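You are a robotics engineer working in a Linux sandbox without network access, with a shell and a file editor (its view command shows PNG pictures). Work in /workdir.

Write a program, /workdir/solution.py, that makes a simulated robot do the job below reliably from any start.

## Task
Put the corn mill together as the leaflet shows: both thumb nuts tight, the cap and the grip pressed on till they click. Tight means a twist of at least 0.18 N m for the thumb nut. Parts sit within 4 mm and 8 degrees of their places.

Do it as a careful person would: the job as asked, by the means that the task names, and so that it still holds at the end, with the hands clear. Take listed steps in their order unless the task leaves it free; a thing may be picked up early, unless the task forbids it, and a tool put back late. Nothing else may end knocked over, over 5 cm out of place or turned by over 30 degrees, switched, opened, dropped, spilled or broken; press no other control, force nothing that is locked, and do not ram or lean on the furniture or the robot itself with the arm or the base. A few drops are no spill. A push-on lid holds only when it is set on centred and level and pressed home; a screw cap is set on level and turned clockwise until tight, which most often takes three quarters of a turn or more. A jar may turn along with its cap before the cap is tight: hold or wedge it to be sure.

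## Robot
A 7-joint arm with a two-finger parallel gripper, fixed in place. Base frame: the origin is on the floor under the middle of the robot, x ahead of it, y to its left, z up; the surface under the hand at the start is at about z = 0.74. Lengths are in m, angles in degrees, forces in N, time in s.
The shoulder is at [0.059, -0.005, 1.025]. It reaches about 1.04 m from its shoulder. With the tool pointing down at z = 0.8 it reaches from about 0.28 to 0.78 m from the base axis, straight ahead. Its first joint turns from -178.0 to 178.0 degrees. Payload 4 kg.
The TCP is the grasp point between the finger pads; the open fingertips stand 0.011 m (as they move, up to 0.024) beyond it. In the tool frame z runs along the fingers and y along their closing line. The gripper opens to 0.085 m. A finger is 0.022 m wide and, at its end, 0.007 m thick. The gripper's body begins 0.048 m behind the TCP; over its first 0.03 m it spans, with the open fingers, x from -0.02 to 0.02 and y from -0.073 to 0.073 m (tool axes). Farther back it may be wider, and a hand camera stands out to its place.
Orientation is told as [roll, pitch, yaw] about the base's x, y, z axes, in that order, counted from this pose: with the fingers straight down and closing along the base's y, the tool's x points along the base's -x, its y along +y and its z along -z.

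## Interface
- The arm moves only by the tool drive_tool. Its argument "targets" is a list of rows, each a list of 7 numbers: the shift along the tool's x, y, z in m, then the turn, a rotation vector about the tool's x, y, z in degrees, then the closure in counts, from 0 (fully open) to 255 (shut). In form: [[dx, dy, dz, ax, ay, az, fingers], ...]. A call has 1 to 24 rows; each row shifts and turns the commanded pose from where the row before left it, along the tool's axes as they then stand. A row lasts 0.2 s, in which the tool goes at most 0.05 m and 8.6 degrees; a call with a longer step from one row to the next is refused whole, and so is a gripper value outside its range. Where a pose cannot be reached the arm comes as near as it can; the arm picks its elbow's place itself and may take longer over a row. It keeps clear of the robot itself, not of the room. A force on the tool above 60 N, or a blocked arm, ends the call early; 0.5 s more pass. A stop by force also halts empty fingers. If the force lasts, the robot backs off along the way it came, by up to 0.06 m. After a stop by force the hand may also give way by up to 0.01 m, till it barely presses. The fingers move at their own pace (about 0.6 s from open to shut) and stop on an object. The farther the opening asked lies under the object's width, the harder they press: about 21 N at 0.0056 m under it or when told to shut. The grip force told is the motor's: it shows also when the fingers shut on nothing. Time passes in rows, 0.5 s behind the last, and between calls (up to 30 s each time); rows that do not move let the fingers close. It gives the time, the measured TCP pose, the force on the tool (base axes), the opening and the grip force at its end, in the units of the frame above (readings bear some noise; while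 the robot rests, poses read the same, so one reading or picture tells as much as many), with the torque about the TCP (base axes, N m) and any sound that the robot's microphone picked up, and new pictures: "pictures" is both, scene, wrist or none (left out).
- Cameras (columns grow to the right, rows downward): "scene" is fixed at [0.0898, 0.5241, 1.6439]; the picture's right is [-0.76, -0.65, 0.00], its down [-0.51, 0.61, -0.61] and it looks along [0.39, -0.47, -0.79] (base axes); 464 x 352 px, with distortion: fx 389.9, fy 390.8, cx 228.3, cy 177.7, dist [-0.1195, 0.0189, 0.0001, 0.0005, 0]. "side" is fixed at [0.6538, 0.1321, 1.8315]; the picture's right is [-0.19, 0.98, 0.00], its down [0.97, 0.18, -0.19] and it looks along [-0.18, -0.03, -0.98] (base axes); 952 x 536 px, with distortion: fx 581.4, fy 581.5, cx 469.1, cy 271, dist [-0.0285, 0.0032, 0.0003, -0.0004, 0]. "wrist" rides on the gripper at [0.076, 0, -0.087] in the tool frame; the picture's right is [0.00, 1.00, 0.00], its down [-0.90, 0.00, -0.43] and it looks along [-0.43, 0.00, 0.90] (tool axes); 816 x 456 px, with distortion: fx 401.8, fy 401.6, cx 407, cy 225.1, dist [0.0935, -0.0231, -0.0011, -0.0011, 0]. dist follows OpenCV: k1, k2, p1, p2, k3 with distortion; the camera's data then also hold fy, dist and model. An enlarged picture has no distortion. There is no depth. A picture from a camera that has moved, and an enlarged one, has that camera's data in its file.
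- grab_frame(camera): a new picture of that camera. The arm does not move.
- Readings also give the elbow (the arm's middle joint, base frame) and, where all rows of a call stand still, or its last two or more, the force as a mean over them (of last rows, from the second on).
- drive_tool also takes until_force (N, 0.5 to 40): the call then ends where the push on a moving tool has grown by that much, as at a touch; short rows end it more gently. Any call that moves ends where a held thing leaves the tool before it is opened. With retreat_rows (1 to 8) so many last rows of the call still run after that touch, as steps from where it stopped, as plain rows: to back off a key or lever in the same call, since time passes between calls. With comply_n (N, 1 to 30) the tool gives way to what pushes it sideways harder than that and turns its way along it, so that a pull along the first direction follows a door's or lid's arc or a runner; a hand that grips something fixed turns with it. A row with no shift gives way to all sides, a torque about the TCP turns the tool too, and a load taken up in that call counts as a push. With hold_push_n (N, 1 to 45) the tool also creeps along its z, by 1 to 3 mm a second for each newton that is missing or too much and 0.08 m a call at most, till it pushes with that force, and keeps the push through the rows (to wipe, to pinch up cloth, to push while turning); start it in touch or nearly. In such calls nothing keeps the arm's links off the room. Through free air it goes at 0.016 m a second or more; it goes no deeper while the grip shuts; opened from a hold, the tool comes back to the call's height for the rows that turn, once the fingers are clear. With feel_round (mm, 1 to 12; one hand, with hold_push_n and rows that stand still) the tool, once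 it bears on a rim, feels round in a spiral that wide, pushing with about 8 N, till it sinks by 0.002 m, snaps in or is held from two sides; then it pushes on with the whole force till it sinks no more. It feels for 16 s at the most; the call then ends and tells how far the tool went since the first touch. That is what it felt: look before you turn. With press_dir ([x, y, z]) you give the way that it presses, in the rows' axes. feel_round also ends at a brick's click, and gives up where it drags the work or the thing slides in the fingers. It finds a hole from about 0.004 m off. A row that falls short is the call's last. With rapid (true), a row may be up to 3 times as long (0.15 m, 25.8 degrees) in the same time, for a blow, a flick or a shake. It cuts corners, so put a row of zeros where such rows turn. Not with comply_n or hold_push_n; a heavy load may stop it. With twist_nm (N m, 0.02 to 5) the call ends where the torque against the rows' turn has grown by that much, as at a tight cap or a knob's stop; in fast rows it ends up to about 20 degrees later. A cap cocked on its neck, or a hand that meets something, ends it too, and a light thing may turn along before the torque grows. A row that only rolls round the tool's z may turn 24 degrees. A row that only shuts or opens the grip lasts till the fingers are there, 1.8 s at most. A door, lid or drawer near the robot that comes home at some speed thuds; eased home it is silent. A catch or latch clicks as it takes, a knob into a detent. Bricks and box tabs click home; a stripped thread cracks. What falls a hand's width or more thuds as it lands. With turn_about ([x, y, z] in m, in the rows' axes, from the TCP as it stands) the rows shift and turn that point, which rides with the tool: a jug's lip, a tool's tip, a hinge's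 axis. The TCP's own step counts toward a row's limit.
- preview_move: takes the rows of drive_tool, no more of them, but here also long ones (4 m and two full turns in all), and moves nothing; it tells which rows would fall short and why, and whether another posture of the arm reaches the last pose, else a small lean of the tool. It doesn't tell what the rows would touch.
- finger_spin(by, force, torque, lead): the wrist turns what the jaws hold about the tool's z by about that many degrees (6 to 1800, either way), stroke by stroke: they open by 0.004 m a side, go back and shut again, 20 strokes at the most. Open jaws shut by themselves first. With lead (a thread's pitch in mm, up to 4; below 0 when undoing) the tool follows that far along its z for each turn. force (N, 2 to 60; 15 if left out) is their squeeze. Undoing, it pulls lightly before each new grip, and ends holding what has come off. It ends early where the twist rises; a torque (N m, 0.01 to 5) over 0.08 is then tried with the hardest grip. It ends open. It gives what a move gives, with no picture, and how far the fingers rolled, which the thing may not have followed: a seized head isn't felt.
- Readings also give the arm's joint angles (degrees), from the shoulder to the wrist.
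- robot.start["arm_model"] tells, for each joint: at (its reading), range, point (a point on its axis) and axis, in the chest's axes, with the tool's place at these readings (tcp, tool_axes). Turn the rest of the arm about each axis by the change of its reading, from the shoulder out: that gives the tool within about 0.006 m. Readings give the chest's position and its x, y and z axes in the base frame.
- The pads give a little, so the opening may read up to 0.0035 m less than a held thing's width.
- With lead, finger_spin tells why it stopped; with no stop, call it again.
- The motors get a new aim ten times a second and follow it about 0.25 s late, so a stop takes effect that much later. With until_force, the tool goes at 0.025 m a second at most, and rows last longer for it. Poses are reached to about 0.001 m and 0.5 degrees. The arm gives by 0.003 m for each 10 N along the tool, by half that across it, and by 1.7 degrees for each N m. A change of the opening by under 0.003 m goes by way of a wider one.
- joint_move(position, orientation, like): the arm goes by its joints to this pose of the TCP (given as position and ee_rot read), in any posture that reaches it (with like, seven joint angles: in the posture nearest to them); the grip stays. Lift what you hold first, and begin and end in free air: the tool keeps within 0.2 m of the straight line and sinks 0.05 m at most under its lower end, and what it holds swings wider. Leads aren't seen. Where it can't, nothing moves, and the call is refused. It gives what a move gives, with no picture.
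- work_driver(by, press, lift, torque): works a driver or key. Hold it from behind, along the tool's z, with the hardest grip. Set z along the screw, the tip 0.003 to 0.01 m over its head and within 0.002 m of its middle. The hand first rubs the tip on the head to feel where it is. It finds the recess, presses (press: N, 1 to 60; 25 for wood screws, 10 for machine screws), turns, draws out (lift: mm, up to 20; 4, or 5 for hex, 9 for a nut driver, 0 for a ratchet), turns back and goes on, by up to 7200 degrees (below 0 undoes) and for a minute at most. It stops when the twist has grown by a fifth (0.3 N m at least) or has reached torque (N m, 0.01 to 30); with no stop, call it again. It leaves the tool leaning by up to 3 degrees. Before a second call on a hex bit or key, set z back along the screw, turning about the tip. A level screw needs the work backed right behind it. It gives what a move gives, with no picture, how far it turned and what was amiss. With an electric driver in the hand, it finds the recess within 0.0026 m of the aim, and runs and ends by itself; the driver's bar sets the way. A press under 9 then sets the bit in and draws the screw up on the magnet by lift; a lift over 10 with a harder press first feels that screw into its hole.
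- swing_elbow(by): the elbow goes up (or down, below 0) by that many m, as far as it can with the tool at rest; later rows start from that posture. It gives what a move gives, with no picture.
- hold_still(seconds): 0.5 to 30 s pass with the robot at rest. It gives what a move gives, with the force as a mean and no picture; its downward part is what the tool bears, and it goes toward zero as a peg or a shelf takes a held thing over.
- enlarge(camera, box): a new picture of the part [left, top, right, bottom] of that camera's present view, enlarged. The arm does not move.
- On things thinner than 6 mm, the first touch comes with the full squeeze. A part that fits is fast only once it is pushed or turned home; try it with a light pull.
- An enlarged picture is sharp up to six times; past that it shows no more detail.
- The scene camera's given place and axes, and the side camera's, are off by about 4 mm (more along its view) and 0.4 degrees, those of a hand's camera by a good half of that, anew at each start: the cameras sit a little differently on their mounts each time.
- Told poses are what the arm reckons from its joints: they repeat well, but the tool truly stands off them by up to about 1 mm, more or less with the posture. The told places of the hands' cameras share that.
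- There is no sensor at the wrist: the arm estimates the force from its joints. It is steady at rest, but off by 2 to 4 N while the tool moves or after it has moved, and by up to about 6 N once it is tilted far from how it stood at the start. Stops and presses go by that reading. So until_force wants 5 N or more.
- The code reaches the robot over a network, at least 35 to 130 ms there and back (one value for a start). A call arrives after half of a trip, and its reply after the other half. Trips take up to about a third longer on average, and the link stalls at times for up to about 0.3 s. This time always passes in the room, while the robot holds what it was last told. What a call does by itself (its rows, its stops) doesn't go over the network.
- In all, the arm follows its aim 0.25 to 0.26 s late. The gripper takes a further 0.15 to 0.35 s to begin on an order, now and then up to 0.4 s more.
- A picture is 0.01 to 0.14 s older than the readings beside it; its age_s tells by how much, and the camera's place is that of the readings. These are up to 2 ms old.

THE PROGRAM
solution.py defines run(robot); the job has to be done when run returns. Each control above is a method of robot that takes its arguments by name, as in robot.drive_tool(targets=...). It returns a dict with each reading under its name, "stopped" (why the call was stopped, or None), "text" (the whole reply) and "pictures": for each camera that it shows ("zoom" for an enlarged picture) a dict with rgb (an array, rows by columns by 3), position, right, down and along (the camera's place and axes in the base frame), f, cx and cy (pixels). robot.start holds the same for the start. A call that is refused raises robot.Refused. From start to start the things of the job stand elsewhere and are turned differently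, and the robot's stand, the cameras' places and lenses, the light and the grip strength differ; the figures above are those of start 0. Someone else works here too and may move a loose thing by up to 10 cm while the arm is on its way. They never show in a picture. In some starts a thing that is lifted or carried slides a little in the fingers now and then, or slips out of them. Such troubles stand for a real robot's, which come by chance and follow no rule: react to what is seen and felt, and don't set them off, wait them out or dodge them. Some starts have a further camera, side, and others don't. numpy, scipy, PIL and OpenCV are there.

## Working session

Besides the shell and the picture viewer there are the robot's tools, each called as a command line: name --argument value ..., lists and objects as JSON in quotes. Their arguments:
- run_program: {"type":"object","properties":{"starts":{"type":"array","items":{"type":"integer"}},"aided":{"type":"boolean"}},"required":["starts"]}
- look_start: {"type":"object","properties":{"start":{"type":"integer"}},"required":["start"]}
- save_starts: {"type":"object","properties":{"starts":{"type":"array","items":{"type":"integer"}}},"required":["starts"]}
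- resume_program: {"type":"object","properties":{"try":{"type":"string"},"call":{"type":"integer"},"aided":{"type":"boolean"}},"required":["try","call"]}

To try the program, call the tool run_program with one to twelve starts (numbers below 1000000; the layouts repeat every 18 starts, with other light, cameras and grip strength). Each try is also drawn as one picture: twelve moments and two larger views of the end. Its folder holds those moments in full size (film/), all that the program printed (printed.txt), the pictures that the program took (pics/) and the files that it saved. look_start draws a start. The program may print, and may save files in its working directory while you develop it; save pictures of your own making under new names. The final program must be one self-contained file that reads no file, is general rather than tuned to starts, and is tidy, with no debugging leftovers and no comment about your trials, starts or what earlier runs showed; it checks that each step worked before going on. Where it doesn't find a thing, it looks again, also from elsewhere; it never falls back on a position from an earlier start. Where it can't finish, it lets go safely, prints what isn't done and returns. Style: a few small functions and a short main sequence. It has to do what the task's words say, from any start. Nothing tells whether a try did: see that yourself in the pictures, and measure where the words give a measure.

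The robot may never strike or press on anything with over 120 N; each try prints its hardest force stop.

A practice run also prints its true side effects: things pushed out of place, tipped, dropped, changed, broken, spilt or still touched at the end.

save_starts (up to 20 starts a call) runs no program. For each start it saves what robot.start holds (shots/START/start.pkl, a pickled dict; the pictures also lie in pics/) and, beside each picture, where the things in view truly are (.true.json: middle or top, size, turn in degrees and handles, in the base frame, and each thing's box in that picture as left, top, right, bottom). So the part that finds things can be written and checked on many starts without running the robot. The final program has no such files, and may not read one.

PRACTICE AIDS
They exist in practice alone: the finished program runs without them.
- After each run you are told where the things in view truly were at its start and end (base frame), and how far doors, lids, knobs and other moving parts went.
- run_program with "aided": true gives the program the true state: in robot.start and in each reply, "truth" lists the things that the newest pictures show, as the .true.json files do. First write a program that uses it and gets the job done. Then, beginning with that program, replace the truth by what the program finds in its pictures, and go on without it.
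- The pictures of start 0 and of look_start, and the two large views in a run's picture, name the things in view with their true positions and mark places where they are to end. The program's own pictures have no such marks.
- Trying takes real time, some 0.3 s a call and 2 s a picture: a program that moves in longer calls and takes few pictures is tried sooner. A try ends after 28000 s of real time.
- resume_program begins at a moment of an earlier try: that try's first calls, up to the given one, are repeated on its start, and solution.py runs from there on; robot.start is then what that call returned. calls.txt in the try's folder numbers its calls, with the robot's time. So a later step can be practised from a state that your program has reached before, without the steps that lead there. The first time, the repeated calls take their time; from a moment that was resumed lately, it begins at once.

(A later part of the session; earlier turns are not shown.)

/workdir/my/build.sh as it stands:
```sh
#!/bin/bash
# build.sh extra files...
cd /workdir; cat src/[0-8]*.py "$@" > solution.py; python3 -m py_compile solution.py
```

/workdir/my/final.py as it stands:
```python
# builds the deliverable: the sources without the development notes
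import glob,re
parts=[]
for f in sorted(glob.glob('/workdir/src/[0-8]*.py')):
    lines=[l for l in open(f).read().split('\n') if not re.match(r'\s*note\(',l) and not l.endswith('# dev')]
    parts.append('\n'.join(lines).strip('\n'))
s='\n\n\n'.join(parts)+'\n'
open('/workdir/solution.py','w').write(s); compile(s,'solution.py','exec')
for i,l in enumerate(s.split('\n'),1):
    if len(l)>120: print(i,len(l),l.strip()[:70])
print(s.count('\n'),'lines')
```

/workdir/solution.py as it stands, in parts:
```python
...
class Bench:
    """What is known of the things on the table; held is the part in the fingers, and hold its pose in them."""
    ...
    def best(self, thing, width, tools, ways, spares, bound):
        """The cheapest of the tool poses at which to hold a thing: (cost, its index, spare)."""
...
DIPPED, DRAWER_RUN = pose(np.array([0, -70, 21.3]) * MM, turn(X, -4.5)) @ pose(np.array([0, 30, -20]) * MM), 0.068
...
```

run_program --starts '[169,176,193,184,182,208,198,181,195,205]'

```text
start 169: the program ran to its end; ended at 315 s after 189 calls; force stops 0; side effects: none; picture: runs/035_start169/film.png
truly, at the start (base frame, m): mill body middle [0.655, -0.194, 0.825], turned -91.0 degrees; meal drawer middle [0.462, -0.041, 0.769], turned 83.0 degrees; burr ring middle [0.553, 0.117, 0.765], turned 166.0 degrees; burr spindle middle [0.483, -0.143, 0.803], turned 140.0 degrees; copper hopper middle [0.674, 0.164, 0.778], turned -22.0 degrees; bridge bar middle [0.416, -0.504, 0.745], turned 120.0 degrees; mill crank middle [0.475, -0.275, 0.761], turned 116.0 degrees; thumb nut middle [0.535, -0.559, 0.759], turned 117.0 degrees; thumb nut middle [0.64, -0.348, 0.759], turned 62.0 degrees; spindle cap middle [0.525, -0.364,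 0.761], turned -20.0 degrees; crank grip middle [0.603, -0.523, 0.773], turned 37.0 degrees; hopper board middle [0.604, 0.068, 0.746], turned -89.0 degrees; mill leaflet middle [0.885, -0.209, 0.873], turned -91.0 degrees
truly, at the end (base frame, m): mill body middle [0.655, -0.194, 0.825], turned -91.0 degrees; meal drawer middle [0.63, -0.192, 0.774], turned -91.0 degrees; burr ring middle [0.553, 0.117, 0.765], turned 166.0 degrees; burr spindle middle [0.377, -0.331, 0.803], turned 90.0 degrees; copper hopper middle [0.674, 0.164, 0.778], turned -22.0 degrees; bridge bar middle [0.416, -0.504, 0.745], turned 120.0 degrees; mill crank middle [0.373, -0.212, 0.755], turned 150.0 degrees; thumb nut middle [0.535, -0.559, 0.759], turned 117.0 degrees; thumb nut middle [0.64, -0.348, 0.759], turned 62.0 degrees; spindle cap middle [0.525, -0.364, 0.761], turned -20.0 degrees; crank grip middle [0.603, -0.523, 0.773], turned 37.0 degrees; crank board middle [0.629, -0.439, 0.746], turned -91.0 degrees; hopper board middle [0.604, 0.068, 0.746], turned -89.0 degrees; mill leaflet middle [0.885, -0.209, 0.873], turned -91.0 degrees
the drawer is not where it was; ok;

start 176: the program ran to its end; ended at 255 s after 138 calls; force stops 0; side effects: none; picture: runs/035_start176/film.png
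truly, at the start (base frame, m): mill body middle [0.692, 0.024, 0.825], turned -88.0 degrees; meal drawer middle [0.743, 0.237, 0.772], turned 128.0 degrees; burr ring middle [0.48, 0.237, 0.753], turned -48.0 degrees; burr spindle middle [0.545, 0.143, 0.803], turned 170.0 degrees; copper hopper middle [0.771, 0.408, 0.772], turned 138.0 degrees; bridge bar middle [0.73, -0.205, 0.757], turned -137.0 degrees; mill crank middle [0.536, -0.076, 0.755], turned 13.0 degrees; thumb nut middle [0.522, -0.003, 0.747], turned 84.0 degrees; thumb nut middle [0.623, -0.287, 0.759], turned 39.0 degrees; spindle cap middle [0.502, -0.192, 0.749], turned -4.0 degrees; crank grip middle [0.701, -0.1, 0.773], turned 80.0 degrees; crank board middle [0.665, -0.21, 0.746], turned -90.0 degrees
truly, at the end (base frame, m): mill body middle [0.692, 0.024, 0.825], turned -88.0 degrees; meal drawer middle [0.667, 0.022, 0.774], turned -88.0 degrees; burr ring middle [0.48, 0.237, 0.753], turned -48.0 degrees; burr spindle middle [0.545, 0.143, 0.803], turned 170.0 degrees; copper hopper middle [0.771, 0.408, 0.772], turned 138.0 degrees; bridge bar middle [0.73, -0.205, 0.757], turned -137.0 degrees; mill crank middle [0.536, -0.076, 0.755], turned 13.0 degrees; thumb nut middle [0.507, -0.302, 0.747], turned 69.0 degrees; thumb nut middle [0.623, -0.287, 0.759], turned 39.0 degrees; spindle cap middle [0.502, -0.192, 0.749], turned -4.0 degrees; crank grip middle [0.701, -0.1, 0.773], turned 80.0 degrees; crank board middle [0.665, -0.21, 0.746], turned -90.0 degrees; hopper board middle [0.632, 0.312, 0.746], turned -78.0 degrees; mill leaflet middle [0.923, 0.008, 0.873], turned -89.0 degrees
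ok;

start 193: the program ran to its end; ended at 329 s after 168 calls; force stops 0; side effects: none; picture: runs/035_start193/film.png
truly, at the start (base frame, m): mill body middle [0.649, 0.111, 0.825], turned 100.0 degrees; meal drawer middle [0.614, 0.276, 0.772], turned -93.0 degrees; burr ring middle [0.412, 0.232, 0.753], turned -143.0 degrees; burr spindle middle [0.466, 0.372, 0.815], turned -171.0 degrees; copper hopper middle [0.635, 0.491, 0.776], turned -143.0 degrees; bridge bar middle [0.705, -0.16, 0.757], turned -90.0 degrees; mill crank middle [0.451, 0.06, 0.755], turned 106.0 degrees; thumb nut middle [0.6, -0.025, 0.75], turned -124.0 degrees; thumb nut middle [0.438, -0.113, 0.747], turned 117.0 degrees; spindle cap middle [0.76, -0.213, 0.749], turned 172.0 degrees; crank grip middle [0.641, -0.214, 0.773], turned -17.0 degrees; hopper board middle [0.582, 0.357, 0.746], turned -93.0 degrees
truly, at the end (base frame, m): mill body middle [0.567, 0.092, 0.825], turned 105.0 degrees; meal drawer middle [0.591, 0.099, 0.774], turned 105.0 degrees; burr ring middle [0.412, 0.232, 0.753], turned -143.0 degrees; burr spindle middle [0.466, 0.372, 0.815], turned -171.0 degrees; copper hopper middle [0.635, 0.491, 0.776], turned -143.0 degrees; bridge bar middle [0.705, -0.16, 0.757], turned -90.0 degrees; mill crank middle [0.459, -0.268, 0.755], turned 90.0 degrees; thumb nut middle [0.6, -0.025, 0.75], turned -124.0 degrees; thumb nut middle [0.438, -0.113, 0.747], turned 117.0 degrees; spindle cap middle [0.76, -0.213, 0.749], turned 172.0 degrees; crank grip middle [0.641, -0.214, 0.773], turned -17.0 degrees; mill leaflet middle [0.868, 0.067, 0.873], turned -87.0 degrees; hopper board middle [0.582, 0.357, 0.746], turned -93.0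 degrees; crank board middle [0.615, -0.16, 0.746], turned -90.0 degrees
[224] TWISTED in travel True [81.9, 6.6, 94.9, 112.1, -20.8, 57.8, -128.1] [-0. -0. -0.]; [251] TWISTED in travel True [-19.7, 47.2, -60.3, 50.3, 29.0, 93.3, 3.3] [-1.  1.  0.]; ok;

start 184: the program ran to its end; ended at 231 s after 134 calls; force stops 0; side effects: none; picture: runs/035_start184/film.png
truly, at the start (base frame, m): mill body middle [0.657, 0.06, 0.825], turned -80.0 degrees; meal drawer middle [0.741, 0.354, 0.768], turned -91.0 degrees; burr ring middle [0.535, 0.456, 0.765], turned -48.0 degrees; burr spindle middle [0.73, 0.42, 0.803], turned -17.0 degrees; copper hopper middle [0.44, 0.24, 0.774], turned 160.0 degrees; bridge bar middle [0.349, -0.11, 0.745], turned 90.0 degrees; mill crank middle [0.618, -0.146, 0.767], turned -77.0 degrees; thumb nut middle [0.488, 0.003, 0.747], turned -113.0 degrees; thumb nut middle [0.69, -0.229, 0.759], turned -27.0 degrees; spindle cap middle [0.46, -0.072, 0.749], turned -78.0 degrees; crank grip middle [0.525, -0.052, 0.761], turned 75.0 degrees; hopper board middle [0.582, 0.331, 0.746], turned -91.0 degrees
truly, at the end (base frame, m): mill body middle [0.657, 0.06, 0.825], turned -80.0 degrees; meal drawer middle [0.632, 0.056, 0.774], turned -80.0 degrees; burr ring middle [0.535, 0.456, 0.765], turned -48.0 degrees; burr spindle middle [0.73, 0.42, 0.803], turned -17.0 degrees; copper hopper middle [0.44, 0.24, 0.774], turned 160.0 degrees; bridge bar middle [0.349, -0.11, 0.745], turned 90.0 degrees; mill crank middle [0.618, -0.146, 0.767], turned -77.0 degrees; thumb nut middle [0.457, -0.269, 0.747], turned -159.0 degrees; thumb nut middle [0.69, -0.229, 0.759], turned -27.0 degrees; spindle cap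 middle [0.46, -0.072, 0.749], turned -78.0 degrees; crank grip middle [0.525, -0.052, 0.761], turned 75.0 degrees; crank board middle [0.615, -0.21, 0.746], turned -90.0 degrees; hopper board middle [0.582, 0.331, 0.746], turned -91.0 degrees; mill leaflet middle [0.887, 0.021, 0.873], turned -89.0 degrees
ok;

start 182: the program ran to its end; ended at 343 s after 197 calls; force stops 0; side effects: none; picture: runs/035_start182/film.png
truly, at the start (base frame, m): mill body middle [0.67, 0.01, 0.825], turned 81.0 degrees; meal drawer middle [0.581, 0.375, 0.772], turned 24.0 degrees; burr ring middle [0.448, 0.066, 0.753], turned -70.0 degrees; burr spindle middle [0.677, 0.226, 0.815], turned 116.0 degrees; copper hopper middle [0.708, 0.431, 0.774], turned 50.0 degrees; bridge bar middle [0.629, -0.136, 0.754], turned -170.0 degrees; mill crank middle [0.495, -0.092, 0.755], turned -61.0 degrees; thumb nut middle [0.46, -0.235, 0.747], turned 107.0 degrees; thumb nut middle [0.518, -0.212, 0.759], turned -122.0 degrees; spindle cap middle [0.637, -0.326, 0.761], turned 138.0 degrees; crank grip middle [0.651, -0.379, 0.773], turned -54.0 degrees
truly, at the end (base frame, m): mill body middle [0.577, 0.006, 0.825], turned 84.0 degrees; meal drawer middle [0.602, 0.003, 0.774], turned 84.0 degrees; burr ring middle [0.425, -0.343, 0.753], turned -153.0 degrees; burr spindle middle [0.677, 0.226, 0.815], turned 116.0 degrees; copper hopper middle [0.708, 0.431, 0.774], turned 50.0 degrees; bridge bar middle [0.629, -0.136, 0.754], turned -170.0 degrees; mill crank middle [0.479, 0.233, 0.755], turned 91.0 degrees; thumb nut middle [0.46, -0.235, 0.747], turned 107.0 degrees; thumb nut middle [0.518, -0.212, 0.759], turned -122.0 degrees; spindle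 cap middle [0.637, -0.326, 0.761], turned 138.0 degrees; crank grip middle [0.651, -0.379, 0.773], turned -54.0 degrees; mill leaflet middle [0.885, -0.01, 0.873], turned -90.0 degrees; crank board middle [0.626, -0.27, 0.746], turned -88.0 degrees; hopper board middle [0.631, 0.275, 0.746], turned -82.0 degrees
the ring has left the fingers; ok;

start 208: the program ran to its end; ended at 272 s after 134 calls; force stops 0; side effects: none; picture: runs/035_start208/film.png
truly, at the start (base frame, m): mill body middle [0.443, -0.083, 0.825], turned 173.0 degrees; meal drawer middle [0.712, 0.025, 0.768], turned 25.0 degrees; burr ring middle [0.451, 0.15, 0.753], turned -94.0 degrees; burr spindle middle [0.527, 0.225, 0.815], turned -54.0 degrees; copper hopper middle [0.705, 0.28, 0.778], turned 20.0 degrees; bridge bar middle [0.616, -0.371, 0.757], turned 54.0 degrees; mill crank middle [0.609, -0.075, 0.755], turned -82.0 degrees; thumb nut middle [0.747, -0.375, 0.75], turned -23.0 degrees; thumb nut middle [0.753, -0.301, 0.75], turned -96.0 degrees; spindle cap middle [0.537, -0.468, 0.761], turned -111.0 degrees; crank grip middle [0.451, -0.44, 0.754], turned 89.0 degrees; crank board middle [0.613, -0.364, 0.746], turned -95.0 degrees
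truly, at the end (base frame, m): mill body middle [0.443, -0.083, 0.825], turned 173.0 degrees; meal drawer middle [0.446, -0.058, 0.774], turned 173.0 degrees; burr ring middle [0.451, 0.15, 0.753], turned -94.0 degrees; burr spindle middle [0.527, 0.225, 0.815], turned -54.0 degrees; copper hopper middle [0.705, 0.28, 0.778], turned 20.0 degrees; bridge bar middle [0.616, -0.371, 0.757], turned 54.0 degrees; mill crank middle [0.609, -0.075, 0.755], turned -82.0 degrees; thumb nut middle [0.747, -0.375, 0.75], turned -23.0 degrees; thumb nut middle [0.753, -0.301, 0.75], turned -96.0 degrees; spindle cap middle [0.537, -0.468, 0.761], turned -111.0 degrees; crank grip middle [0.451, -0.44, 0.754], turned 89.0 degrees; hopper board middle [0.621, 0.178, 0.746], turned -90.0 degrees; mill leaflet middle [0.884, -0.075, 0.873], turned -89.0 degrees; crank board middle [0.613, -0.364, 0.746], turned -95.0 degrees
ok;

start 198: the program ran to its end; ended at 242 s after 121 calls; force stops 0; side effects: none; picture: runs/035_start198/film.png
truly, at the start (base frame, m): mill body middle [0.636, 0.107, 0.825], turned -87.0 degrees; meal drawer middle [0.467, 0.183, 0.76], turned 64.0 degrees; burr ring middle [0.44, 0.31, 0.753], turned -177.0 degrees; burr spindle middle [0.571, 0.467, 0.815], turned 133.0 degrees; copper hopper middle [0.623, 0.334, 0.778], turned -174.0 degrees; bridge bar middle [0.705, -0.16, 0.757], turned -90.0 degrees; mill crank middle [0.594, -0.202, 0.767], turned 149.0 degrees; thumb nut middle [0.54, -0.025, 0.75], turned 114.0 degrees; thumb nut middle [0.471, -0.203, 0.747], turned -70.0 degrees; spindle cap middle [0.722, -0.051, 0.761], turned 91.0 degrees; crank grip middle [0.386, -0.118, 0.754], turned -72.0 degrees
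truly, at the end (base frame, m): mill body middle [0.636, 0.107, 0.825], turned -87.0 degrees; meal drawer middle [0.611, 0.106, 0.774], turned -87.0 degrees; burr ring middle [0.44, 0.31, 0.753], turned -177.0 degrees; burr spindle middle [0.571, 0.467, 0.815], turned 133.0 degrees; copper hopper middle [0.623, 0.334, 0.778], turned -174.0 degrees; bridge bar middle [0.705, -0.16, 0.757], turned -90.0 degrees; mill crank middle [0.594, -0.202, 0.767], turned 149.0 degrees; thumb nut middle [0.54, -0.025, 0.75], turned 114.0 degrees; thumb nut middle [0.471, -0.203, 0.747], turned -70.0 degrees; spindle cap middle [0.722, -0.051, 0.761], turned 91.0 degrees; crank grip middle [0.386, -0.118, 0.754], turned -72.0 degrees; hopper board middle [0.615, 0.35, 0.746], turned -90.0 degrees; crank board middle [0.615, -0.16, 0.746], turned -90.0 degrees; mill leaflet middle [0.878, 0.053, 0.873], turned -89.0 degrees
[70] TWISTED in travel True [-23.7, 55.4, -65.4, 38.9, 28.4, 93.4, 10.1] [ 0. -0. -1.]; ok;

start 181: the program ran to its end; ended at 278 s after 161 calls; force stops 0; side effects: none; picture: runs/035_start181/film.png
truly, at the start (base frame, m): mill body middle [0.661, 0.137, 0.825], turned -32.0 degrees; meal drawer middle [0.68, 0.327, 0.772], turned -122.0 degrees; burr ring middle [0.504, 0.427, 0.765], turned 61.0 degrees; burr spindle middle [0.584, 0.472, 0.815], turned -176.0 degrees; copper hopper middle [0.737, 0.5, 0.778], turned 67.0 degrees; bridge bar middle [0.52, -0.226, 0.757], turned 7.0 degrees; mill crank middle [0.748, -0.196, 0.766], turned -34.0 degrees; thumb nut middle [0.451, 0.283, 0.747], turned 104.0 degrees; thumb nut middle [0.486, 0.184, 0.747], turned 19.0 degrees; spindle cap middle [0.758, -0.11, 0.749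], turned 115.0 degrees; crank grip middle [0.493, 0.009, 0.773], turned 178.0 degrees; hopper board middle [0.622, 0.421, 0.746], turned -97.0 degrees
truly, at the end (base frame, m): mill body middle [0.628, 0.129, 0.825], turned -36.0 degrees; meal drawer middle [0.613, 0.109, 0.774], turned -36.0 degrees; burr ring middle [0.504, 0.427, 0.765], turned 61.0 degrees; burr spindle middle [0.584, 0.472, 0.815], turned -176.0 degrees; copper hopper middle [0.737, 0.5, 0.778], turned 67.0 degrees; bridge bar middle [0.52, -0.226, 0.757], turned 7.0 degrees; mill crank middle [0.748, -0.196, 0.766], turned -34.0 degrees; thumb nut middle [0.451, 0.283, 0.747], turned 104.0 degrees; thumb nut middle [0.486, 0.184, 0.747], turned 19.0 degrees; spindle cap middle [0.758, -0.11, 0.749], turned 115.0 degrees; crank grip middle [0.522, -0.133, 0.773], turned 133.0 degrees; crank board middle [0.615, -0.11, 0.746], turned -90.0 degrees; mill leaflet middle [0.89, 0.12, 0.873], turned -89.0 degrees; hopper board middle [0.622, 0.421, 0.746], turned -97.0 degrees; checked napkin middle [0.69, -0.352, 0.758], its own corners [[0.743, -0.319, 0.741], [0.776, -0.375, 0.763], [0.693, -0.415, 0.741], [0.596, -0.256, 0.741]], 24% lying open
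ok;

start 195: the program ran to its end; ended at 307 s after 164 calls; force stops 0; side effects: none; picture: runs/035_start195/film.png
truly, at the start (base frame, m): mill body middle [0.577, -0.435, 0.825], turned -113.0 degrees; meal drawer middle [0.654, -0.09, 0.772], turned -141.0 degrees; burr ring middle [0.567, -0.145, 0.76], turned -1.0 degrees; burr spindle middle [0.433, -0.297, 0.803], turned 43.0 degrees; copper hopper middle [0.846, -0.17, 0.778], turned 110.0 degrees; bridge bar middle [0.405, -0.739, 0.754], turned 180.0 degrees; mill crank middle [0.299, -0.502, 0.767], turned 124.0 degrees; thumb nut middle [0.287, -0.414, 0.747], turned 61.0 degrees; thumb nut middle [0.372, -0.474, 0.759], turned 77.0 degrees; spindle cap middle [0.155, -0.539, 0.751], turned 46.0 degrees; crank grip middle [0.213, -0.511, 0.761], turned 35.0 degrees; crank board middle [0.356, -0.589, 0.746], turned -136.0 degrees
truly, at the end (base frame, m): mill body middle [0.536, -0.396, 0.825], turned -114.0 degrees; meal drawer middle [0.513, -0.387, 0.774], turned -114.0 degrees; burr ring middle [0.567, -0.145, 0.76], turned -1.0 degrees; burr spindle middle [0.494, -0.204, 0.803], turned 45.0 degrees; copper hopper middle [0.846, -0.17, 0.778], turned 110.0 degrees; bridge bar middle [0.405, -0.739, 0.754], turned 180.0 degrees; mill crank middle [0.299, -0.502, 0.767], turned 124.0 degrees; thumb nut middle [0.287, -0.414, 0.747], turned 61.0 degrees; thumb nut middle [0.372, -0.474, 0.759], turned 77.0 degrees; spindle cap middle [0.155, -0.539, 0.751], turned 46.0 degrees; crank grip middle [0.213, -0.511, 0.761], turned 35.0 degrees; crank board middle [0.356, -0.589, 0.746], turned -136.0 degrees; hopper board middle [0.71, -0.196, 0.746], turned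 -127.0 degrees; mill leaflet middle [0.724, -0.597, 0.873], turned -135.0 degrees
ok;

start 205: the program ran to its end; ended at 308 s after 165 calls; force stops 0; side effects: none; picture: runs/035_start205/film.png
truly, at the start (base frame, m): mill body middle [0.655, -0.194, 0.825], turned -91.0 degrees; meal drawer middle [0.462, -0.041, 0.769], turned 83.0 degrees; burr ring middle [0.553, 0.117, 0.765], turned 166.0 degrees; burr spindle middle [0.483, -0.143, 0.803], turned 140.0 degrees; copper hopper middle [0.674, 0.164, 0.778], turned -22.0 degrees; bridge bar middle [0.416, -0.504, 0.745], turned 120.0 degrees; mill crank middle [0.475, -0.275, 0.761], turned 116.0 degrees; thumb nut middle [0.535, -0.559, 0.759], turned 117.0 degrees; thumb nut middle [0.64, -0.348, 0.759], turned 62.0 degrees; spindle cap middle [0.525, -0.364, 0.761], turned -20.0 degrees; crank grip middle [0.603, -0.523, 0.773], turned 37.0 degrees
truly, at the end (base frame, m): mill body middle [0.655, -0.194, 0.825], turned -91.0 degrees; meal drawer middle [0.63, -0.193, 0.774], turned -91.0 degrees; burr ring middle [0.553, 0.117, 0.765], turned 166.0 degrees; burr spindle middle [0.379, -0.331, 0.803], turned 86.0 degrees; copper hopper middle [0.674, 0.164, 0.778], turned -22.0 degrees; bridge bar middle [0.416, -0.504, 0.745], turned 120.0 degrees; mill crank middle [0.375, -0.213, 0.755], turned 150.0 degrees; thumb nut middle [0.535, -0.559, 0.759], turned 117.0 degrees; thumb nut middle [0.64, -0.348, 0.759], turned 62.0 degrees; spindle cap middle [0.525, -0.364, 0.761], turned -20.0 degrees; crank grip middle [0.603, -0.523, 0.773], turned 37.0 degrees; crank board middle [0.629, -0.439, 0.746], turned -91.0 degrees; hopper board middle [0.604, 0.068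, 0.746], turned -89.0 degrees; mill leaflet middle [0.885, -0.209, 0.873], turned -91.0 degrees
ok;
```

```bash
cd /workdir; for d in runs/035_start*; do echo == $d; grep -A400 "pick drawer" $d/log.txt | grep -E "pick drawer| hold|inject| in |pushed|TROUBLE" | cut -c1-110 | head -24; done
```

```text
== runs/035_start169
[223] pick drawer cost 2.0 lean -12 seen 0.11/0.63 [ 0.7 -4.1 -0. ]
[223] TROUBLE the drawer is not where it was
[266] pick drawer cost 2.1 lean -12 seen 0.66/0.58 [-0.8 -0.3 -0.4]
[282]  hold 0.62 0.62 w 56.1 [-0.1 -0.2 -1. ] [-0.   0.8  0.3]
[282]  inject pitch 0 aside 2
[292]  in [-0.2 -0.1 -0.5]
[312]  pushed -1.1
== runs/035_start176
[209] pick drawer cost 4.2 lean 12 seen 0.58/0.56 [ 2.5  1.6 -0.5]
[231]  hold 0.60 0.60 w 56.1 [-0.3  0.4  0. ] [0.  0.1 0.5]
[231]  inject pitch -3 aside -2
[237]  in [-1.  -0.1 -0.9]
[253]  pushed -1.1
== runs/035_start181
[220] pick drawer cost 0.2 lean 0 seen 0.69/0.72 [ 0.   0.3 -0. ]
[237]  hold 0.56 0.65 w 55.9 [ 2.1 -0.1  0.4] [ 0.1 -3.8  0. ]
[237]  inject pitch 3 aside 0
[255]  in [-0.1  0.4 -0.8]
[276]  pushed -0.3
== runs/035_start182
[283] pick drawer cost 0.2 lean 0 seen 0.74/0.67 [-0.3  0.7 -0.2]
[302]  hold 0.60 0.60 w 56.0 [ 0.5  0.  -0.5] [-0.1 -1.   0. ]
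[302]  inject pitch -3 aside 2
[312]  in [  0.1 -55.1   0.7]
[323]  in [-0.   0.4  0.6]
[340]  pushed -0.5
== runs/035_start184
[180] pick drawer cost 2.4 lean -12 seen 0.58/0.65 [-0.4 -0.1  0.1]
[196]  hold 0.61 0.61 w 56.1 [-0.4  0.3  0.2] [0.  0.7 0.4]
[196]  inject pitch -3 aside 2
[205]  in [  0.2 -55.8  -0.7]
[213]  in [-0.7  0.  -1.9]
[228]  pushed -0.5
== runs/035_start193
[275] pick drawer cost 0.7 lean 0 seen 0.62/0.57 [ 0.5 -0.6 -0.6]
[295]  hold 0.60 0.60 w 56.4 [ 0.4  0.2 -0.5] [ 0.2 -0.8 -0.3]
[295]  inject pitch 3 aside 2
[303]  in [  1.  -53.5  -0.6]
[311]  in [ 0.3 -0.5  1. ]
[326]  pushed -0.7
== runs/035_start195
[248] pick drawer cost 0.2 lean 0 seen 0.56/0.51 [-0.6  0.9  0.2]
[266]  hold 0.54 0.56 w 56.1 [0.3 0.4 1.1] [ 0.2  0.9 -0. ]
[266]  inject pitch 3 aside 0
[279]  in [ -0.  -54.5  -1. ]
[290]  in [-0.5 -0.1  0.5]
[305]  pushed -0.2
== runs/035_start198
[190] pick drawer cost 0.2 lean 0 seen 0.69/0.56 [-0.3  0.1  0.3]
[208]  hold 0.57 0.57 w 55.9 [-0.6  0.5  0.9] [ 0.2 -0.3  0.2]
[208]  inject pitch -3 aside 2
[217]  in [  0.4 -56.1   0.1]
[224]  in [-0.5  0.9 -0.3]
[239]  pushed -0.7
== runs/035_start205
[242] pick drawer cost 2.0 lean -12 seen 0.66/0.57 [-1.2  0.2 -0.2]
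[258]  hold 0.54 0.60 w 55.9 [-0.  -0.1 -1.1] [-0.1  0.3  0.2]
[258]  inject pitch 3 aside 0
[283]  in [-0.7 -0.1 -1.4]
[305]  pushed -0.4
== runs/035_start208
[193] pick drawer cost 0.3 lean 0 seen 0.66/0.70 [-0.7 -0.6  0.2]
[216]  hold 0.56 0.61 w 56.0 [-0.2 -0.3  0.2] [-0.  -0.3  0.2]
[216]  inject pitch -3 aside -2
[230]  in [  0.8 -56.6  -0.3]
[238]  in [  0.2 -56.6   0.1]
[248]  in [-0.4  0.1 -0. ]
[270]  pushed -0.6
```

```bash
cd /workdir; python3 my/final.py && python3 my/unused.py; cp solution.py my/final_036.py; rm -rf my/src_036; cp -r src my/src_036; my/build.sh my/devtail.py
```

```text
2209 lines
long fit 35
[]
undefined set()
```

run_program --starts '[216,217,218,219,220,221,222,224,225,228,229,231]'

```text
start 216: the program ran to its end; ended at 1198 s after 471 calls; force stops 0; side effects: none; picture: runs/036_start216/film.png
truly, at the start (base frame, m): mill body middle [0.636, 0.107, 0.825], turned -87.0 degrees; meal drawer middle [0.467, 0.183, 0.76], turned 64.0 degrees; burr ring middle [0.44, 0.31, 0.753], turned -177.0 degrees; burr spindle middle [0.571, 0.467, 0.815], turned 133.0 degrees; copper hopper middle [0.623, 0.334, 0.778], turned -174.0 degrees; bridge bar middle [0.705, -0.16, 0.757], turned -90.0 degrees; mill crank middle [0.595, -0.202, 0.767], turned 149.0 degrees; thumb nut middle [0.54, -0.025, 0.75], turned 114.0 degrees; thumb nut middle [0.471, -0.203, 0.747], turned -70.0 degrees; spindle cap middle [0.722, -0.051, 0.761], turned 91.0 degrees; crank grip middle [0.386, -0.117, 0.754], turned -72.0 degrees; crank board middle [0.615, -0.16, 0.746], turned -90.0 degrees
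truly, at the end (base frame, m): mill body middle [0.636, 0.107, 0.825], turned -87.0 degrees; meal drawer middle [0.611, 0.105, 0.774], turned -87.0 degrees; burr ring middle [0.636, 0.108, 0.835], turned -156.0 degrees; burr spindle middle [0.637, 0.107, 0.885], turned 93.0 degrees; copper hopper middle [0.636, 0.109, 0.858], turned 165.0 degrees; bridge bar middle [0.636, 0.107, 0.897], turned 93.0 degrees; mill crank middle [0.639, 0.059, 0.934], turned -87.0 degrees; thumb nut middle [0.639, 0.039, 0.909], turned -99.0 degrees; thumb nut middle [0.633, 0.175, 0.909], turned -8.0 degrees; spindle cap middle [0.637, 0.107, 0.948], turned 140.0 degrees; crank grip middle [0.642, 0.01, 0.947], turned -129.0 degrees; mill leaflet middle [0.878, 0.053, 0.873], turned -89.0 degrees; hopper board middle [0.615, 0.35, 0.746], turned -90.0 degrees
The mill is put together.

start 217: the program ran to its end; ended at 1108 s after 466 calls; force stops 0; side effects: none; picture: runs/036_start217/film.png
truly, at the start (base frame, m): mill body middle [0.661, 0.137, 0.825], turned -32.0 degrees; meal drawer middle [0.68, 0.327, 0.772], turned -122.0 degrees; burr ring middle [0.504, 0.427, 0.765], turned 61.0 degrees; burr spindle middle [0.584, 0.472, 0.815], turned -176.0 degrees; copper hopper middle [0.737, 0.499, 0.778], turned 67.0 degrees; bridge bar middle [0.52, -0.226, 0.757], turned 7.0 degrees; mill crank middle [0.747, -0.196, 0.766], turned -34.0 degrees; thumb nut middle [0.451, 0.283, 0.747], turned 104.0 degrees; thumb nut middle [0.486, 0.184, 0.747], turned 19.0 degrees; spindle cap middle [0.758, -0.11, 0.749], turned 115.0 degrees; crank grip middle [0.493, 0.009, 0.773], turned 178.0 degrees; crank board middle [0.615, -0.11, 0.746], turned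 -90.0 degrees; checked napkin middle [0.69, -0.353, 0.758], its own corners [[0.743, -0.319, 0.741], [0.776, -0.375, 0.763], [0.692, -0.415, 0.741], [0.596, -0.256, 0.741]], 24% lying open
truly, at the end (base frame, m): mill body middle [0.626, 0.129, 0.825], turned -37.0 degrees; meal drawer middle [0.61, 0.11, 0.774], turned -37.0 degrees; burr ring middle [0.626, 0.129, 0.835], turned -62.0 degrees; burr spindle middle [0.626, 0.129, 0.885], turned 53.0 degrees; copper hopper middle [0.626, 0.128, 0.858], turned 33.0 degrees; bridge bar middle [0.626, 0.129, 0.897], turned 143.0 degrees; mill crank middle [0.665, 0.1, 0.934], turned -37.0 degrees; thumb nut middle [0.571, 0.17, 0.909], turned 125.0 degrees; thumb nut middle [0.681, 0.089, 0.909], turned -154.0 degrees; spindle cap middle [0.626, 0.129, 0.948], turned 121.0 degrees; crank grip middle [0.704, 0.071, 0.947], turned -150.0 degrees; crank board middle [0.615, -0.11, 0.746], turned -90.0 degrees; mill leaflet middle [0.89, 0.12, 0.873], turned -89.0 degrees
The mill is put together.

start 218: the program ran to its end; ended at 1176 s after 530 calls; force stops 0; side effects: none; picture: runs/036_start218/film.png
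truly, at the start (base frame, m): mill body middle [0.67, 0.01, 0.825], turned 81.0 degrees; meal drawer middle [0.581, 0.375, 0.772], turned 24.0 degrees; burr ring middle [0.448, 0.066, 0.753], turned -70.0 degrees; burr spindle middle [0.677, 0.226, 0.815], turned 116.0 degrees; copper hopper middle [0.708, 0.431, 0.774], turned 50.0 degrees; bridge bar middle [0.629, -0.136, 0.754], turned -170.0 degrees; mill crank middle [0.495, -0.092, 0.755], turned -61.0 degrees; thumb nut middle [0.46, -0.235, 0.747], turned 107.0 degrees; thumb nut middle [0.518, -0.212, 0.759], turned -122.0 degrees; spindle cap middle [0.637, -0.326, 0.761], turned 138.0 degrees; crank grip middle [0.651, -0.379, 0.773], turned -54.0 degrees; hopper board middle [0.631, 0.275, 0.746], turned -82.0 degrees
truly, at the end (base frame, m): mill body middle [0.577, 0.005, 0.825], turned 83.0 degrees; meal drawer middle [0.602, 0.001, 0.774], turned 83.0 degrees; burr ring middle [0.577, 0.004, 0.835], turned 158.0 degrees; burr spindle middle [0.579, 0.005, 0.885], turned 83.0 degrees; copper hopper middle [0.576, 0.004, 0.858], turned 30.0 degrees; bridge bar middle [0.578, 0.005, 0.897], turned -97.0 degrees; mill crank middle [0.585, 0.053, 0.934], turned 83.0 degrees; thumb nut middle [0.569, -0.062, 0.909], turned 147.0 degrees; thumb nut middle [0.586, 0.073, 0.909], turned 129.0 degrees; spindle cap middle [0.579, 0.006, 0.948], turned 57.0 degrees; crank grip middle [0.591, 0.101, 0.947], turned -25.0 degrees; hopper board middle [0.631, 0.275, 0.746], turned -82.0 degrees
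Mounting the bar: stopped in row 9: the held thing left the tool.
The mill is put together.

start 219: the program ran to its end; ended at 1202 s after 561 calls; force stops 0; side effects: none; picture: runs/036_start219/film.png
truly, at the start (base frame, m): mill body middle [0.551, -0.426, 0.825], turned -133.0 degrees; meal drawer middle [0.646, -0.331, 0.772], turned 43.0 degrees; burr ring middle [0.599, -0.19, 0.765], turned -93.0 degrees; burr spindle middle [0.708, -0.154, 0.815], turned -14.0 degrees; copper hopper middle [0.801, -0.254, 0.778], turned 111.0 degrees; bridge bar middle [0.221, -0.613, 0.757], turned 52.0 degrees; mill crank middle [0.456, -0.552, 0.767], turned 145.0 degrees; thumb nut middle [0.451, -0.279, 0.747], turned 60.0 degrees; thumb nut middle [0.286, -0.686, 0.759], turned 9.0 degrees; spindle cap middle [0.27, -0.409, 0.751], turned -130.0 degrees; crank grip middle [0.366, -0.414, 0.761], turned -146.0 degrees
truly, at the end (base frame, m): mill body middle [0.551, -0.426, 0.825], turned -133.0 degrees; meal drawer middle [0.533, -0.409, 0.774], turned -133.0 degrees; burr ring middle [0.55, -0.427, 0.835], turned -68.0 degrees; burr spindle middle [0.551, -0.427, 0.885], turned 137.0 degrees; copper hopper middle [0.55, -0.427, 0.858], turned 70.0 degrees; bridge bar middle [0.552, -0.426, 0.897], turned 47.0 degrees; mill crank middle [0.518, -0.462, 0.934], turned -133.0 degrees; thumb nut middle [0.597, -0.376, 0.909], turned 62.0 degrees; thumb nut middle [0.505, -0.476, 0.909], turned -52.0 degrees; spindle cap middle [0.551, -0.427, 0.948], turned 127.0 degrees; crank grip middle [0.485, -0.497, 0.947], turned 88.0 degrees; mill leaflet middle [0.709, -0.602, 0.873], turned -132.0 degrees; hopper board middle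 [0.691, -0.218, 0.746], turned -129.0 degrees; crank board middle [0.345, -0.586, 0.746], turned -133.0 degrees
The mill is put together.

start 220: the program ran to its end; ended at 1008 s after 428 calls; force stops 0; side effects: none; picture: runs/036_start220/film.png
truly, at the start (base frame, m): mill body middle [0.657, 0.06, 0.825], turned -80.0 degrees; meal drawer middle [0.741, 0.354, 0.768], turned -91.0 degrees; burr ring middle [0.535, 0.456, 0.765], turned -48.0 degrees; burr spindle middle [0.73, 0.42, 0.803], turned -17.0 degrees; copper hopper middle [0.44, 0.24, 0.774], turned 160.0 degrees; bridge bar middle [0.349, -0.11, 0.745], turned 90.0 degrees; mill crank middle [0.618, -0.146, 0.767], turned -77.0 degrees; thumb nut middle [0.488, 0.003, 0.747], turned -113.0 degrees; thumb nut middle [0.69, -0.229, 0.759], turned -27.0 degrees; spindle cap middle [0.46, -0.072, 0.749], turned -78.0 degrees; crank grip middle [0.525, -0.052, 0.761], turned 75.0 degrees
truly, at the end (base frame, m): mill body middle [0.657, 0.06, 0.825], turned -80.0 degrees; meal drawer middle [0.633, 0.054, 0.774], turned -80.0 degrees; burr ring middle [0.658, 0.061, 0.835], turned 140.0 degrees; burr spindle middle [0.658, 0.058, 0.885], turned 10.0 degrees; copper hopper middle [0.658, 0.061, 0.858], turned 70.0 degrees; bridge bar middle [0.657, 0.059, 0.897], turned 100.0 degrees; mill crank middle [0.667, 0.011, 0.934], turned -80.0 degrees; thumb nut middle [0.645, 0.127, 0.909], turned -125.0 degrees; thumb nut middle [0.669, -0.007, 0.909], turned -94.0 degrees; spindle cap middle [0.658, 0.058, 0.948], turned -68.0 degrees; crank grip middle [0.675, -0.037, 0.947], turned 125.0 degrees; mill leaflet middle [0.887, 0.021, 0.873], turned -89.0 degrees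; hopper board middle [0.582, 0.331, 0.746], turned -91.0 degrees; crank board middle [0.615, -0.21, 0.746], turned -90.0 degrees
The mill is put together.

start 221: the program ran to its end; ended at 1021 s after 447 calls; force stops 0; side effects: none; picture: runs/036_start221/film.png
truly, at the start (base frame, m): mill body middle [0.68, 0.088, 0.825], turned -95.0 degrees; meal drawer middle [0.679, 0.31, 0.772], turned -141.0 degrees; burr ring middle [0.474, 0.092, 0.753], turned -135.0 degrees; burr spindle middle [0.511, 0.423, 0.815], turned 89.0 degrees; copper hopper middle [0.439, 0.342, 0.772], turned 168.0 degrees; bridge bar middle [0.793, -0.155, 0.752], turned -2.0 degrees; mill crank middle [0.647, -0.144, 0.767], turned -75.0 degrees; thumb nut middle [0.519, -0.326, 0.747], turned 128.0 degrees; thumb nut middle [0.519, -0.238, 0.759], turned 168.0 degrees; spindle cap middle [0.652, -0.248, 0.761], turned -3.0 degrees; crank grip middle [0.454, -0.056, 0.761], turned -177.0 degrees; hopper board middle [0.597, 0.352, 0.746], turned -99.0 degrees
truly, at the end (base frame, m): mill body middle [0.68, 0.088, 0.825], turned -95.0 degrees; meal drawer middle [0.655, 0.09, 0.774], turned -95.0 degrees; burr ring middle [0.679, 0.089, 0.835], turned -111.0 degrees; burr spindle middle [0.681, 0.088, 0.885], turned -96.0 degrees; copper hopper middle [0.68, 0.089, 0.858], turned 108.0 degrees; bridge bar middle [0.681, 0.087, 0.897], turned -95.0 degrees; mill crank middle [0.676, 0.04, 0.934], turned -95.0 degrees; thumb nut middle [0.673, 0.021, 0.909], turned 164.0 degrees; thumb nut middle [0.686, 0.156, 0.909], turned 71.0 degrees; spindle cap middle [0.681, 0.088, 0.948], turned 127.0 degrees; crank grip middle [0.671, -0.008, 0.947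], turned -129.0 degrees; mill leaflet middle [0.883, 0.115, 0.873], turned -93.0 degrees; crank board middle [0.615, -0.16, 0.746], turned -90.0 degrees; hopper board middle [0.597, 0.352, 0.746], turned -99.0 degrees
The mill is put together.

start 222: the program ran to its end; ended at 1114 s after 482 calls; force stops 0; side effects: none; picture: runs/036_start222/film.png
truly, at the start (base frame, m): mill body middle [0.643, 0.055, 0.825], turned 17.0 degrees; meal drawer middle [0.643, 0.236, 0.772], turned -87.0 degrees; burr ring middle [0.554, 0.352, 0.765], turned -81.0 degrees; burr spindle middle [0.458, 0.204, 0.803], turned 61.0 degrees; copper hopper middle [0.74, 0.428, 0.773], turned -5.0 degrees; bridge bar middle [0.662, -0.289, 0.757], turned 155.0 degrees; mill crank middle [0.467, -0.294, 0.762], turned -64.0 degrees; thumb nut middle [0.75, -0.093, 0.752], turned -93.0 degrees; thumb nut middle [0.468, -0.099, 0.747], turned -109.0 degrees; spindle cap middle [0.569, -0.207, 0.761], turned 151.0 degrees; crank grip middle [0.603, -0.152, 0.773], turned -135.0 degrees; hopper board middle [0.604, 0.314, 0.746], turned -87.0 degrees
truly, at the end (base frame, m): mill body middle [0.607, 0.052, 0.825], turned 16.0 degrees; meal drawer middle [0.615, 0.028, 0.774], turned 16.0 degrees; burr ring middle [0.608, 0.052, 0.835], turned -115.0 degrees; burr spindle middle [0.608, 0.052, 0.885], turned 106.0 degrees; copper hopper middle [0.608, 0.052, 0.858], turned -117.0 degrees; bridge bar middle [0.608, 0.052, 0.897], turned -164.0 degrees; mill crank middle [0.654, 0.066, 0.934], turned 16.0 degrees; thumb nut middle [0.673, 0.071, 0.909], turned -14.0 degrees; thumb nut middle [0.542, 0.033, 0.909], turned -123.0 degrees; spindle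 cap middle [0.608, 0.052, 0.948], turned 77.0 degrees; crank grip middle [0.701, 0.079, 0.947], turned -23.0 degrees; hopper board middle [0.604, 0.314, 0.746], turned -87.0 degrees; mill leaflet middle [0.89, 0.026, 0.873], turned -93.0 degrees
The mill is put together.

start 224: the program ran to its end; ended at 1288 s after 603 calls; force stops 0; side effects: none; picture: runs/036_start224/film.png
truly, at the start (base frame, m): mill body middle [0.418, -0.371, 0.825], turned -120.0 degrees; meal drawer middle [0.665, -0.34, 0.772], turned 146.0 degrees; burr ring middle [0.526, -0.55, 0.753], turned -137.0 degrees; burr spindle middle [0.571, -0.09, 0.75], turned -93.0 degrees; copper hopper middle [0.725, -0.193, 0.778], turned 67.0 degrees; bridge bar middle [0.359, -0.766, 0.756], turned 146.0 degrees; mill crank middle [0.38, -0.6, 0.767], turned -114.0 degrees; thumb nut middle [0.445, -0.738, 0.747], turned -5.0 degrees; thumb nut middle [0.274, -0.582, 0.759], turned -14.0 degrees; spindle cap middle [0.494, -0.598, 0.749], turned 79.0 degrees; crank grip middle [0.199, -0.52, 0.761], turned 161.0 degrees; crank board middle [0.322, -0.619, 0.746], turned -135.0 degrees
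truly, at the end (base frame, m): mill body middle [0.418, -0.371, 0.825], turned -120.0 degrees; meal drawer middle [0.397, -0.358, 0.774], turned -120.0 degrees; burr ring middle [0.419, -0.371, 0.835], turned -40.0 degrees; burr spindle middle [0.418, -0.37, 0.885], turned -120.0 degrees; copper hopper middle [0.417, -0.371, 0.858], turned -12.0 degrees; bridge bar middle [0.418, -0.37, 0.897], turned -120.0 degrees; mill crank middle [0.395, -0.412, 0.934], turned -120.0 degrees; thumb nut middle [0.384, -0.43, 0.909], turned 70.0 degrees; thumb nut middle [0.452, -0.312, 0.909], turned 124.0 degrees; spindle cap middle [0.418, -0.37, 0.948], turned 95.0 degrees; crank grip middle [0.37, -0.454, 0.947], turned -136.0 degrees; mill leaflet middle [0.678, -0.624, 0.873], turned -135.0 degrees; crank board middle [0.322, -0.619, 0.746], turned -135.0 degrees
[52] TWISTED in travel True [-115.2, -7.3, -62.4, 117.6, -2.5, 43.2, -131.3] [-0. -1.  0.]; Mounting the ring: the ring is not where it was.
The mill is put together.

start 225: the program ran to its end; ended at 1178 s after 531 calls; force stops 0; side effects: none; picture: runs/036_start225/film.png
truly, at the start (base frame, m): mill body middle [0.61, -0.019, 0.825], turned -90.0 degrees; meal drawer middle [0.687, 0.22, 0.772], turned -138.0 degrees; burr ring middle [0.445, 0.07, 0.753], turned 104.0 degrees; burr spindle middle [0.407, 0.15, 0.75], turned -73.0 degrees; copper hopper middle [0.653, 0.425, 0.778], turned 122.0 degrees; bridge bar middle [0.677, -0.242, 0.757], turned 102.0 degrees; mill crank middle [0.601, -0.197, 0.767], turned -113.0 degrees; thumb nut middle [0.466, -0.179, 0.747], turned 50.0 degrees; thumb nut middle [0.601, -0.373, 0.759], turned -9.0 degrees; spindle cap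 middle [0.744, -0.108, 0.749], turned -67.0 degrees; crank grip middle [0.464, -0.279, 0.761], turned -52.0 degrees; crank board middle [0.615, -0.26, 0.746], turned -90.0 degrees; checked napkin middle [0.69, -0.502, 0.758], its own corners [[0.743, -0.469, 0.741], [0.776, -0.525, 0.763], [0.693, -0.565, 0.741], [0.596, -0.406, 0.741]], 24% lying open
truly, at the end (base frame, m): mill body middle [0.61, -0.019, 0.825], turned -90.0 degrees; meal drawer middle [0.585, -0.018, 0.774], turned -90.0 degrees; burr ring middle [0.611, -0.018, 0.835], turned 108.0 degrees; burr spindle middle [0.611, -0.018, 0.885], turned 0.0 degrees; copper hopper middle [0.612, -0.019, 0.858], turned 126.0 degrees; bridge bar middle [0.611, -0.019, 0.897], turned 90.0 degrees; mill crank middle [0.611, -0.066, 0.934], turned -90.0 degrees; thumb nut middle [0.611, 0.049, 0.909], turned -72.0 degrees; thumb nut middle [0.61, -0.087, 0.909], turned -85.0 degrees; spindle cap middle [0.611, -0.018, 0.948], turned 172.0 degrees; crank grip middle [0.61, -0.114, 0.947], turned 19.0 degrees; crank board middle [0.615, -0.26, 0.746], turned -90.0 degrees
Mounting the drawer: the drawer is not where it was.
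The mill is put together.

start 228: the program ran to its end; ended at 1019 s after 418 calls; force stops 0; side effects: none; picture: runs/036_start228/film.png
truly, at the start (base frame, m): mill body middle [0.548, 0.101, 0.825], turned -145.0 degrees; meal drawer middle [0.444, 0.384, 0.76], turned -171.0 degrees; burr ring middle [0.721, 0.145, 0.753], turned -67.0 degrees; burr spindle middle [0.55, 0.471, 0.815], turned -154.0 degrees; copper hopper middle [0.653, 0.347, 0.778], turned 104.0 degrees; bridge bar middle [0.735, -0.093, 0.757], turned -94.0 degrees; mill crank middle [0.642, -0.213, 0.767], turned -77.0 degrees; thumb nut middle [0.46, -0.205, 0.747], turned 119.0 degrees; thumb nut middle [0.475, -0.053, 0.747], turned -121.0 degrees; spindle cap middle [0.522, -0.325, 0.749], turned 118.0 degrees; crank grip middle [0.457, -0.101, 0.761], turned 10.0 degrees; crank board middle [0.615, -0.16, 0.746], turned -90.0 degrees
truly, at the end (base frame, m): mill body middle [0.548, 0.101, 0.825], turned -145.0 degrees; meal drawer middle [0.533, 0.121, 0.774], turned -145.0 degrees; burr ring middle [0.549, 0.101, 0.835], turned -84.0 degrees; burr spindle middle [0.549, 0.102, 0.885], turned -55.0 degrees; copper hopper middle [0.549, 0.1, 0.858], turned -128.0 degrees; bridge bar middle [0.549, 0.101, 0.897], turned -144.0 degrees; mill crank middle [0.51, 0.074, 0.934], turned -145.0 degrees; thumb nut middle [0.493, 0.062, 0.909], turned -84.0 degrees; thumb nut middle [0.604, 0.14, 0.909], turned -113.0 degrees; spindle cap middle [0.549, 0.102, 0.948], turned -56.0 degrees; crank grip middle [0.471, 0.047, 0.947], turned 43.0 degrees
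The mill is put together.

start 229: the program ran to its end; ended at 1261 s after 577 calls; force stops 0; side effects: none; picture: runs/036_start229/film.png
truly, at the start (base frame, m): mill body middle [0.649, 0.111, 0.825], turned 100.0 degrees; meal drawer middle [0.613, 0.276, 0.772], turned -93.0 degrees; burr ring middle [0.412, 0.233, 0.753], turned -143.0 degrees; burr spindle middle [0.465, 0.372, 0.815], turned -171.0 degrees; copper hopper middle [0.635, 0.491, 0.776], turned -143.0 degrees; bridge bar middle [0.705, -0.16, 0.757], turned -90.0 degrees; mill crank middle [0.451, 0.06, 0.755], turned 106.0 degrees; thumb nut middle [0.6, -0.025, 0.75], turned -124.0 degrees; thumb nut middle [0.438, -0.113, 0.747], turned 117.0 degrees; spindle cap middle [0.76, -0.213, 0.749], turned 172.0 degrees; crank grip middle [0.641, -0.214, 0.773], turned -17.0 degrees; crank board middle [0.615, -0.16, 0.746], turned -90.0 degrees
truly, at the end (base frame, m): mill body middle [0.558, 0.091, 0.825], turned 106.0 degrees; meal drawer middle [0.582, 0.098, 0.774], turned 106.0 degrees; burr ring middle [0.559, 0.091, 0.835], turned 121.0 degrees; burr spindle middle [0.559, 0.09, 0.885], turned -164.0 degrees; copper hopper middle [0.56, 0.09, 0.858], turned 115.0 degrees; bridge bar middle [0.559, 0.09, 0.897], turned -74.0 degrees; mill crank middle [0.546, 0.137, 0.934], turned 106.0 degrees; thumb nut middle [0.539, 0.156, 0.909], turned -119.0 degrees; thumb nut middle [0.577, 0.025, 0.909], turned -93.0 degrees; spindle cap middle [0.559, 0.09, 0.948], turned -175.0 degrees; crank grip middle [0.533, 0.183, 0.947], turned -140.0 degrees; hopper board middle [0.582, 0.358, 0.746], turned -93.0 degrees
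[224] TWISTED in travel True [100.2, 3.8, 111.0, 113.4, -17.1, 56.3, -131.2] [ 1. -0. -0.]; Mounting the cap: the cap is not where it was.
The mill is put together.

start 231: the program ran to its end; ended at 1244 s after 574 calls; force stops 0; side effects: none; picture: runs/036_start231/film.png
truly, at the start (base frame, m): mill body middle [0.577, -0.435, 0.825], turned -113.0 degrees; meal drawer middle [0.654, -0.09, 0.772], turned -141.0 degrees; burr ring middle [0.567, -0.145, 0.76], turned -1.0 degrees; burr spindle middle [0.433, -0.297, 0.803], turned 43.0 degrees; copper hopper middle [0.846, -0.17, 0.778], turned 110.0 degrees; bridge bar middle [0.405, -0.739, 0.754], turned 180.0 degrees; mill crank middle [0.299, -0.502, 0.767], turned 124.0 degrees; thumb nut middle [0.287, -0.414, 0.747], turned 61.0 degrees; thumb nut middle [0.372, -0.474, 0.759], turned 77.0 degrees; spindle cap middle [0.155, -0.539, 0.751], turned 46.0 degrees; crank grip middle [0.213, -0.511, 0.761], turned 35.0 degrees; crank board middle [0.356, -0.589, 0.746], turned -136.0 degrees
truly, at the end (base frame, m): mill body middle [0.537, -0.399, 0.825], turned -113.0 degrees; meal drawer middle [0.514, -0.391, 0.774], turned -113.0 degrees; burr ring middle [0.538, -0.4, 0.835], turned 29.0 degrees; burr spindle middle [0.537, -0.4, 0.885], turned -113.0 degrees; copper hopper middle [0.536, -0.4, 0.858], turned -32.0 degrees; bridge bar middle [0.537, -0.4, 0.897], turned 67.0 degrees; mill crank middle [0.517, -0.444, 0.934], turned -114.0 degrees; thumb nut middle [0.51, -0.462, 0.909], turned 86.0 degrees; thumb nut middle [0.564, -0.337, 0.909], turned -123.0 degrees; spindle cap middle [0.537, -0.4, 0.948], turned -16.0 degrees; crank grip middle [0.498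, -0.488, 0.947], turned 36.0 degrees; mill leaflet middle [0.725, -0.597, 0.873], turned -135.0 degrees
Mounting the drawer: stopped in row 7: the held thing left the tool.
The mill is put together.
```

```bash
cd /workdir; for d in runs/036_start*; do echo -n "${d: -3}: "; grep -E "\]  in |pushed" $d/log.txt | sed -E 's/^\[[0-9]+\] +//' | tr '\n' ' '; echo -n " | spins: "; grep -c " spin " $d/log.txt; done; grep -h " spin " runs/036_start216/log.txt | cut -c1-170; cp my/final_036.py solution.py
```

```text
216: in [ -0.8 -56.   -0.5] in [ 0.2  0.3 -1. ] pushed -0.9  | spins: 10
217: in [-1.1  0.8  0.6] pushed -0.4  | spins: 10
218: in [0.1 0.7 0.6] pushed 0.1  | spins: 10
219: in [-0.5  0.3 -0.3] pushed -0.1  | spins: 10
220: in [ 0.4 -1.1  0.4] pushed -0.8  | spins: 10
221: in [ 0.6  0.4 -0.9] pushed -0.5  | spins: 10
222: in [ 0.6 -0.3 -0.2] pushed -0.4  | spins: 10
224: in [0.3 1.6 0.2] pushed -0.8  | spins: 10
225: in [-0.2  0.1  0.5] pushed -0.5  | spins: 10
228: in [ 0.7  1.  -0.5] pushed -0.8  | spins: 10
229: in [ 0.9  1.3 -0.3] pushed -0.1  | spins: 10
231: in [ 0.2  0.1 -1.4] pushed -1.4  | spins: 10
[545]  spin 360.0 
[604]  spin 720.0 
[665]  spin 720.0 
[706]  spin 366.0 the twist at the wrist rose to the torque asked for
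[721]  spin 47.0 the twist at the wrist rose to the torque asked for
[816]  spin 360.0 
[877]  spin 720.0 
[940]  spin 720.0 
[981]  spin 361.0 the twist at the wrist rose to the torque asked for
[997]  spin 60.0 
```

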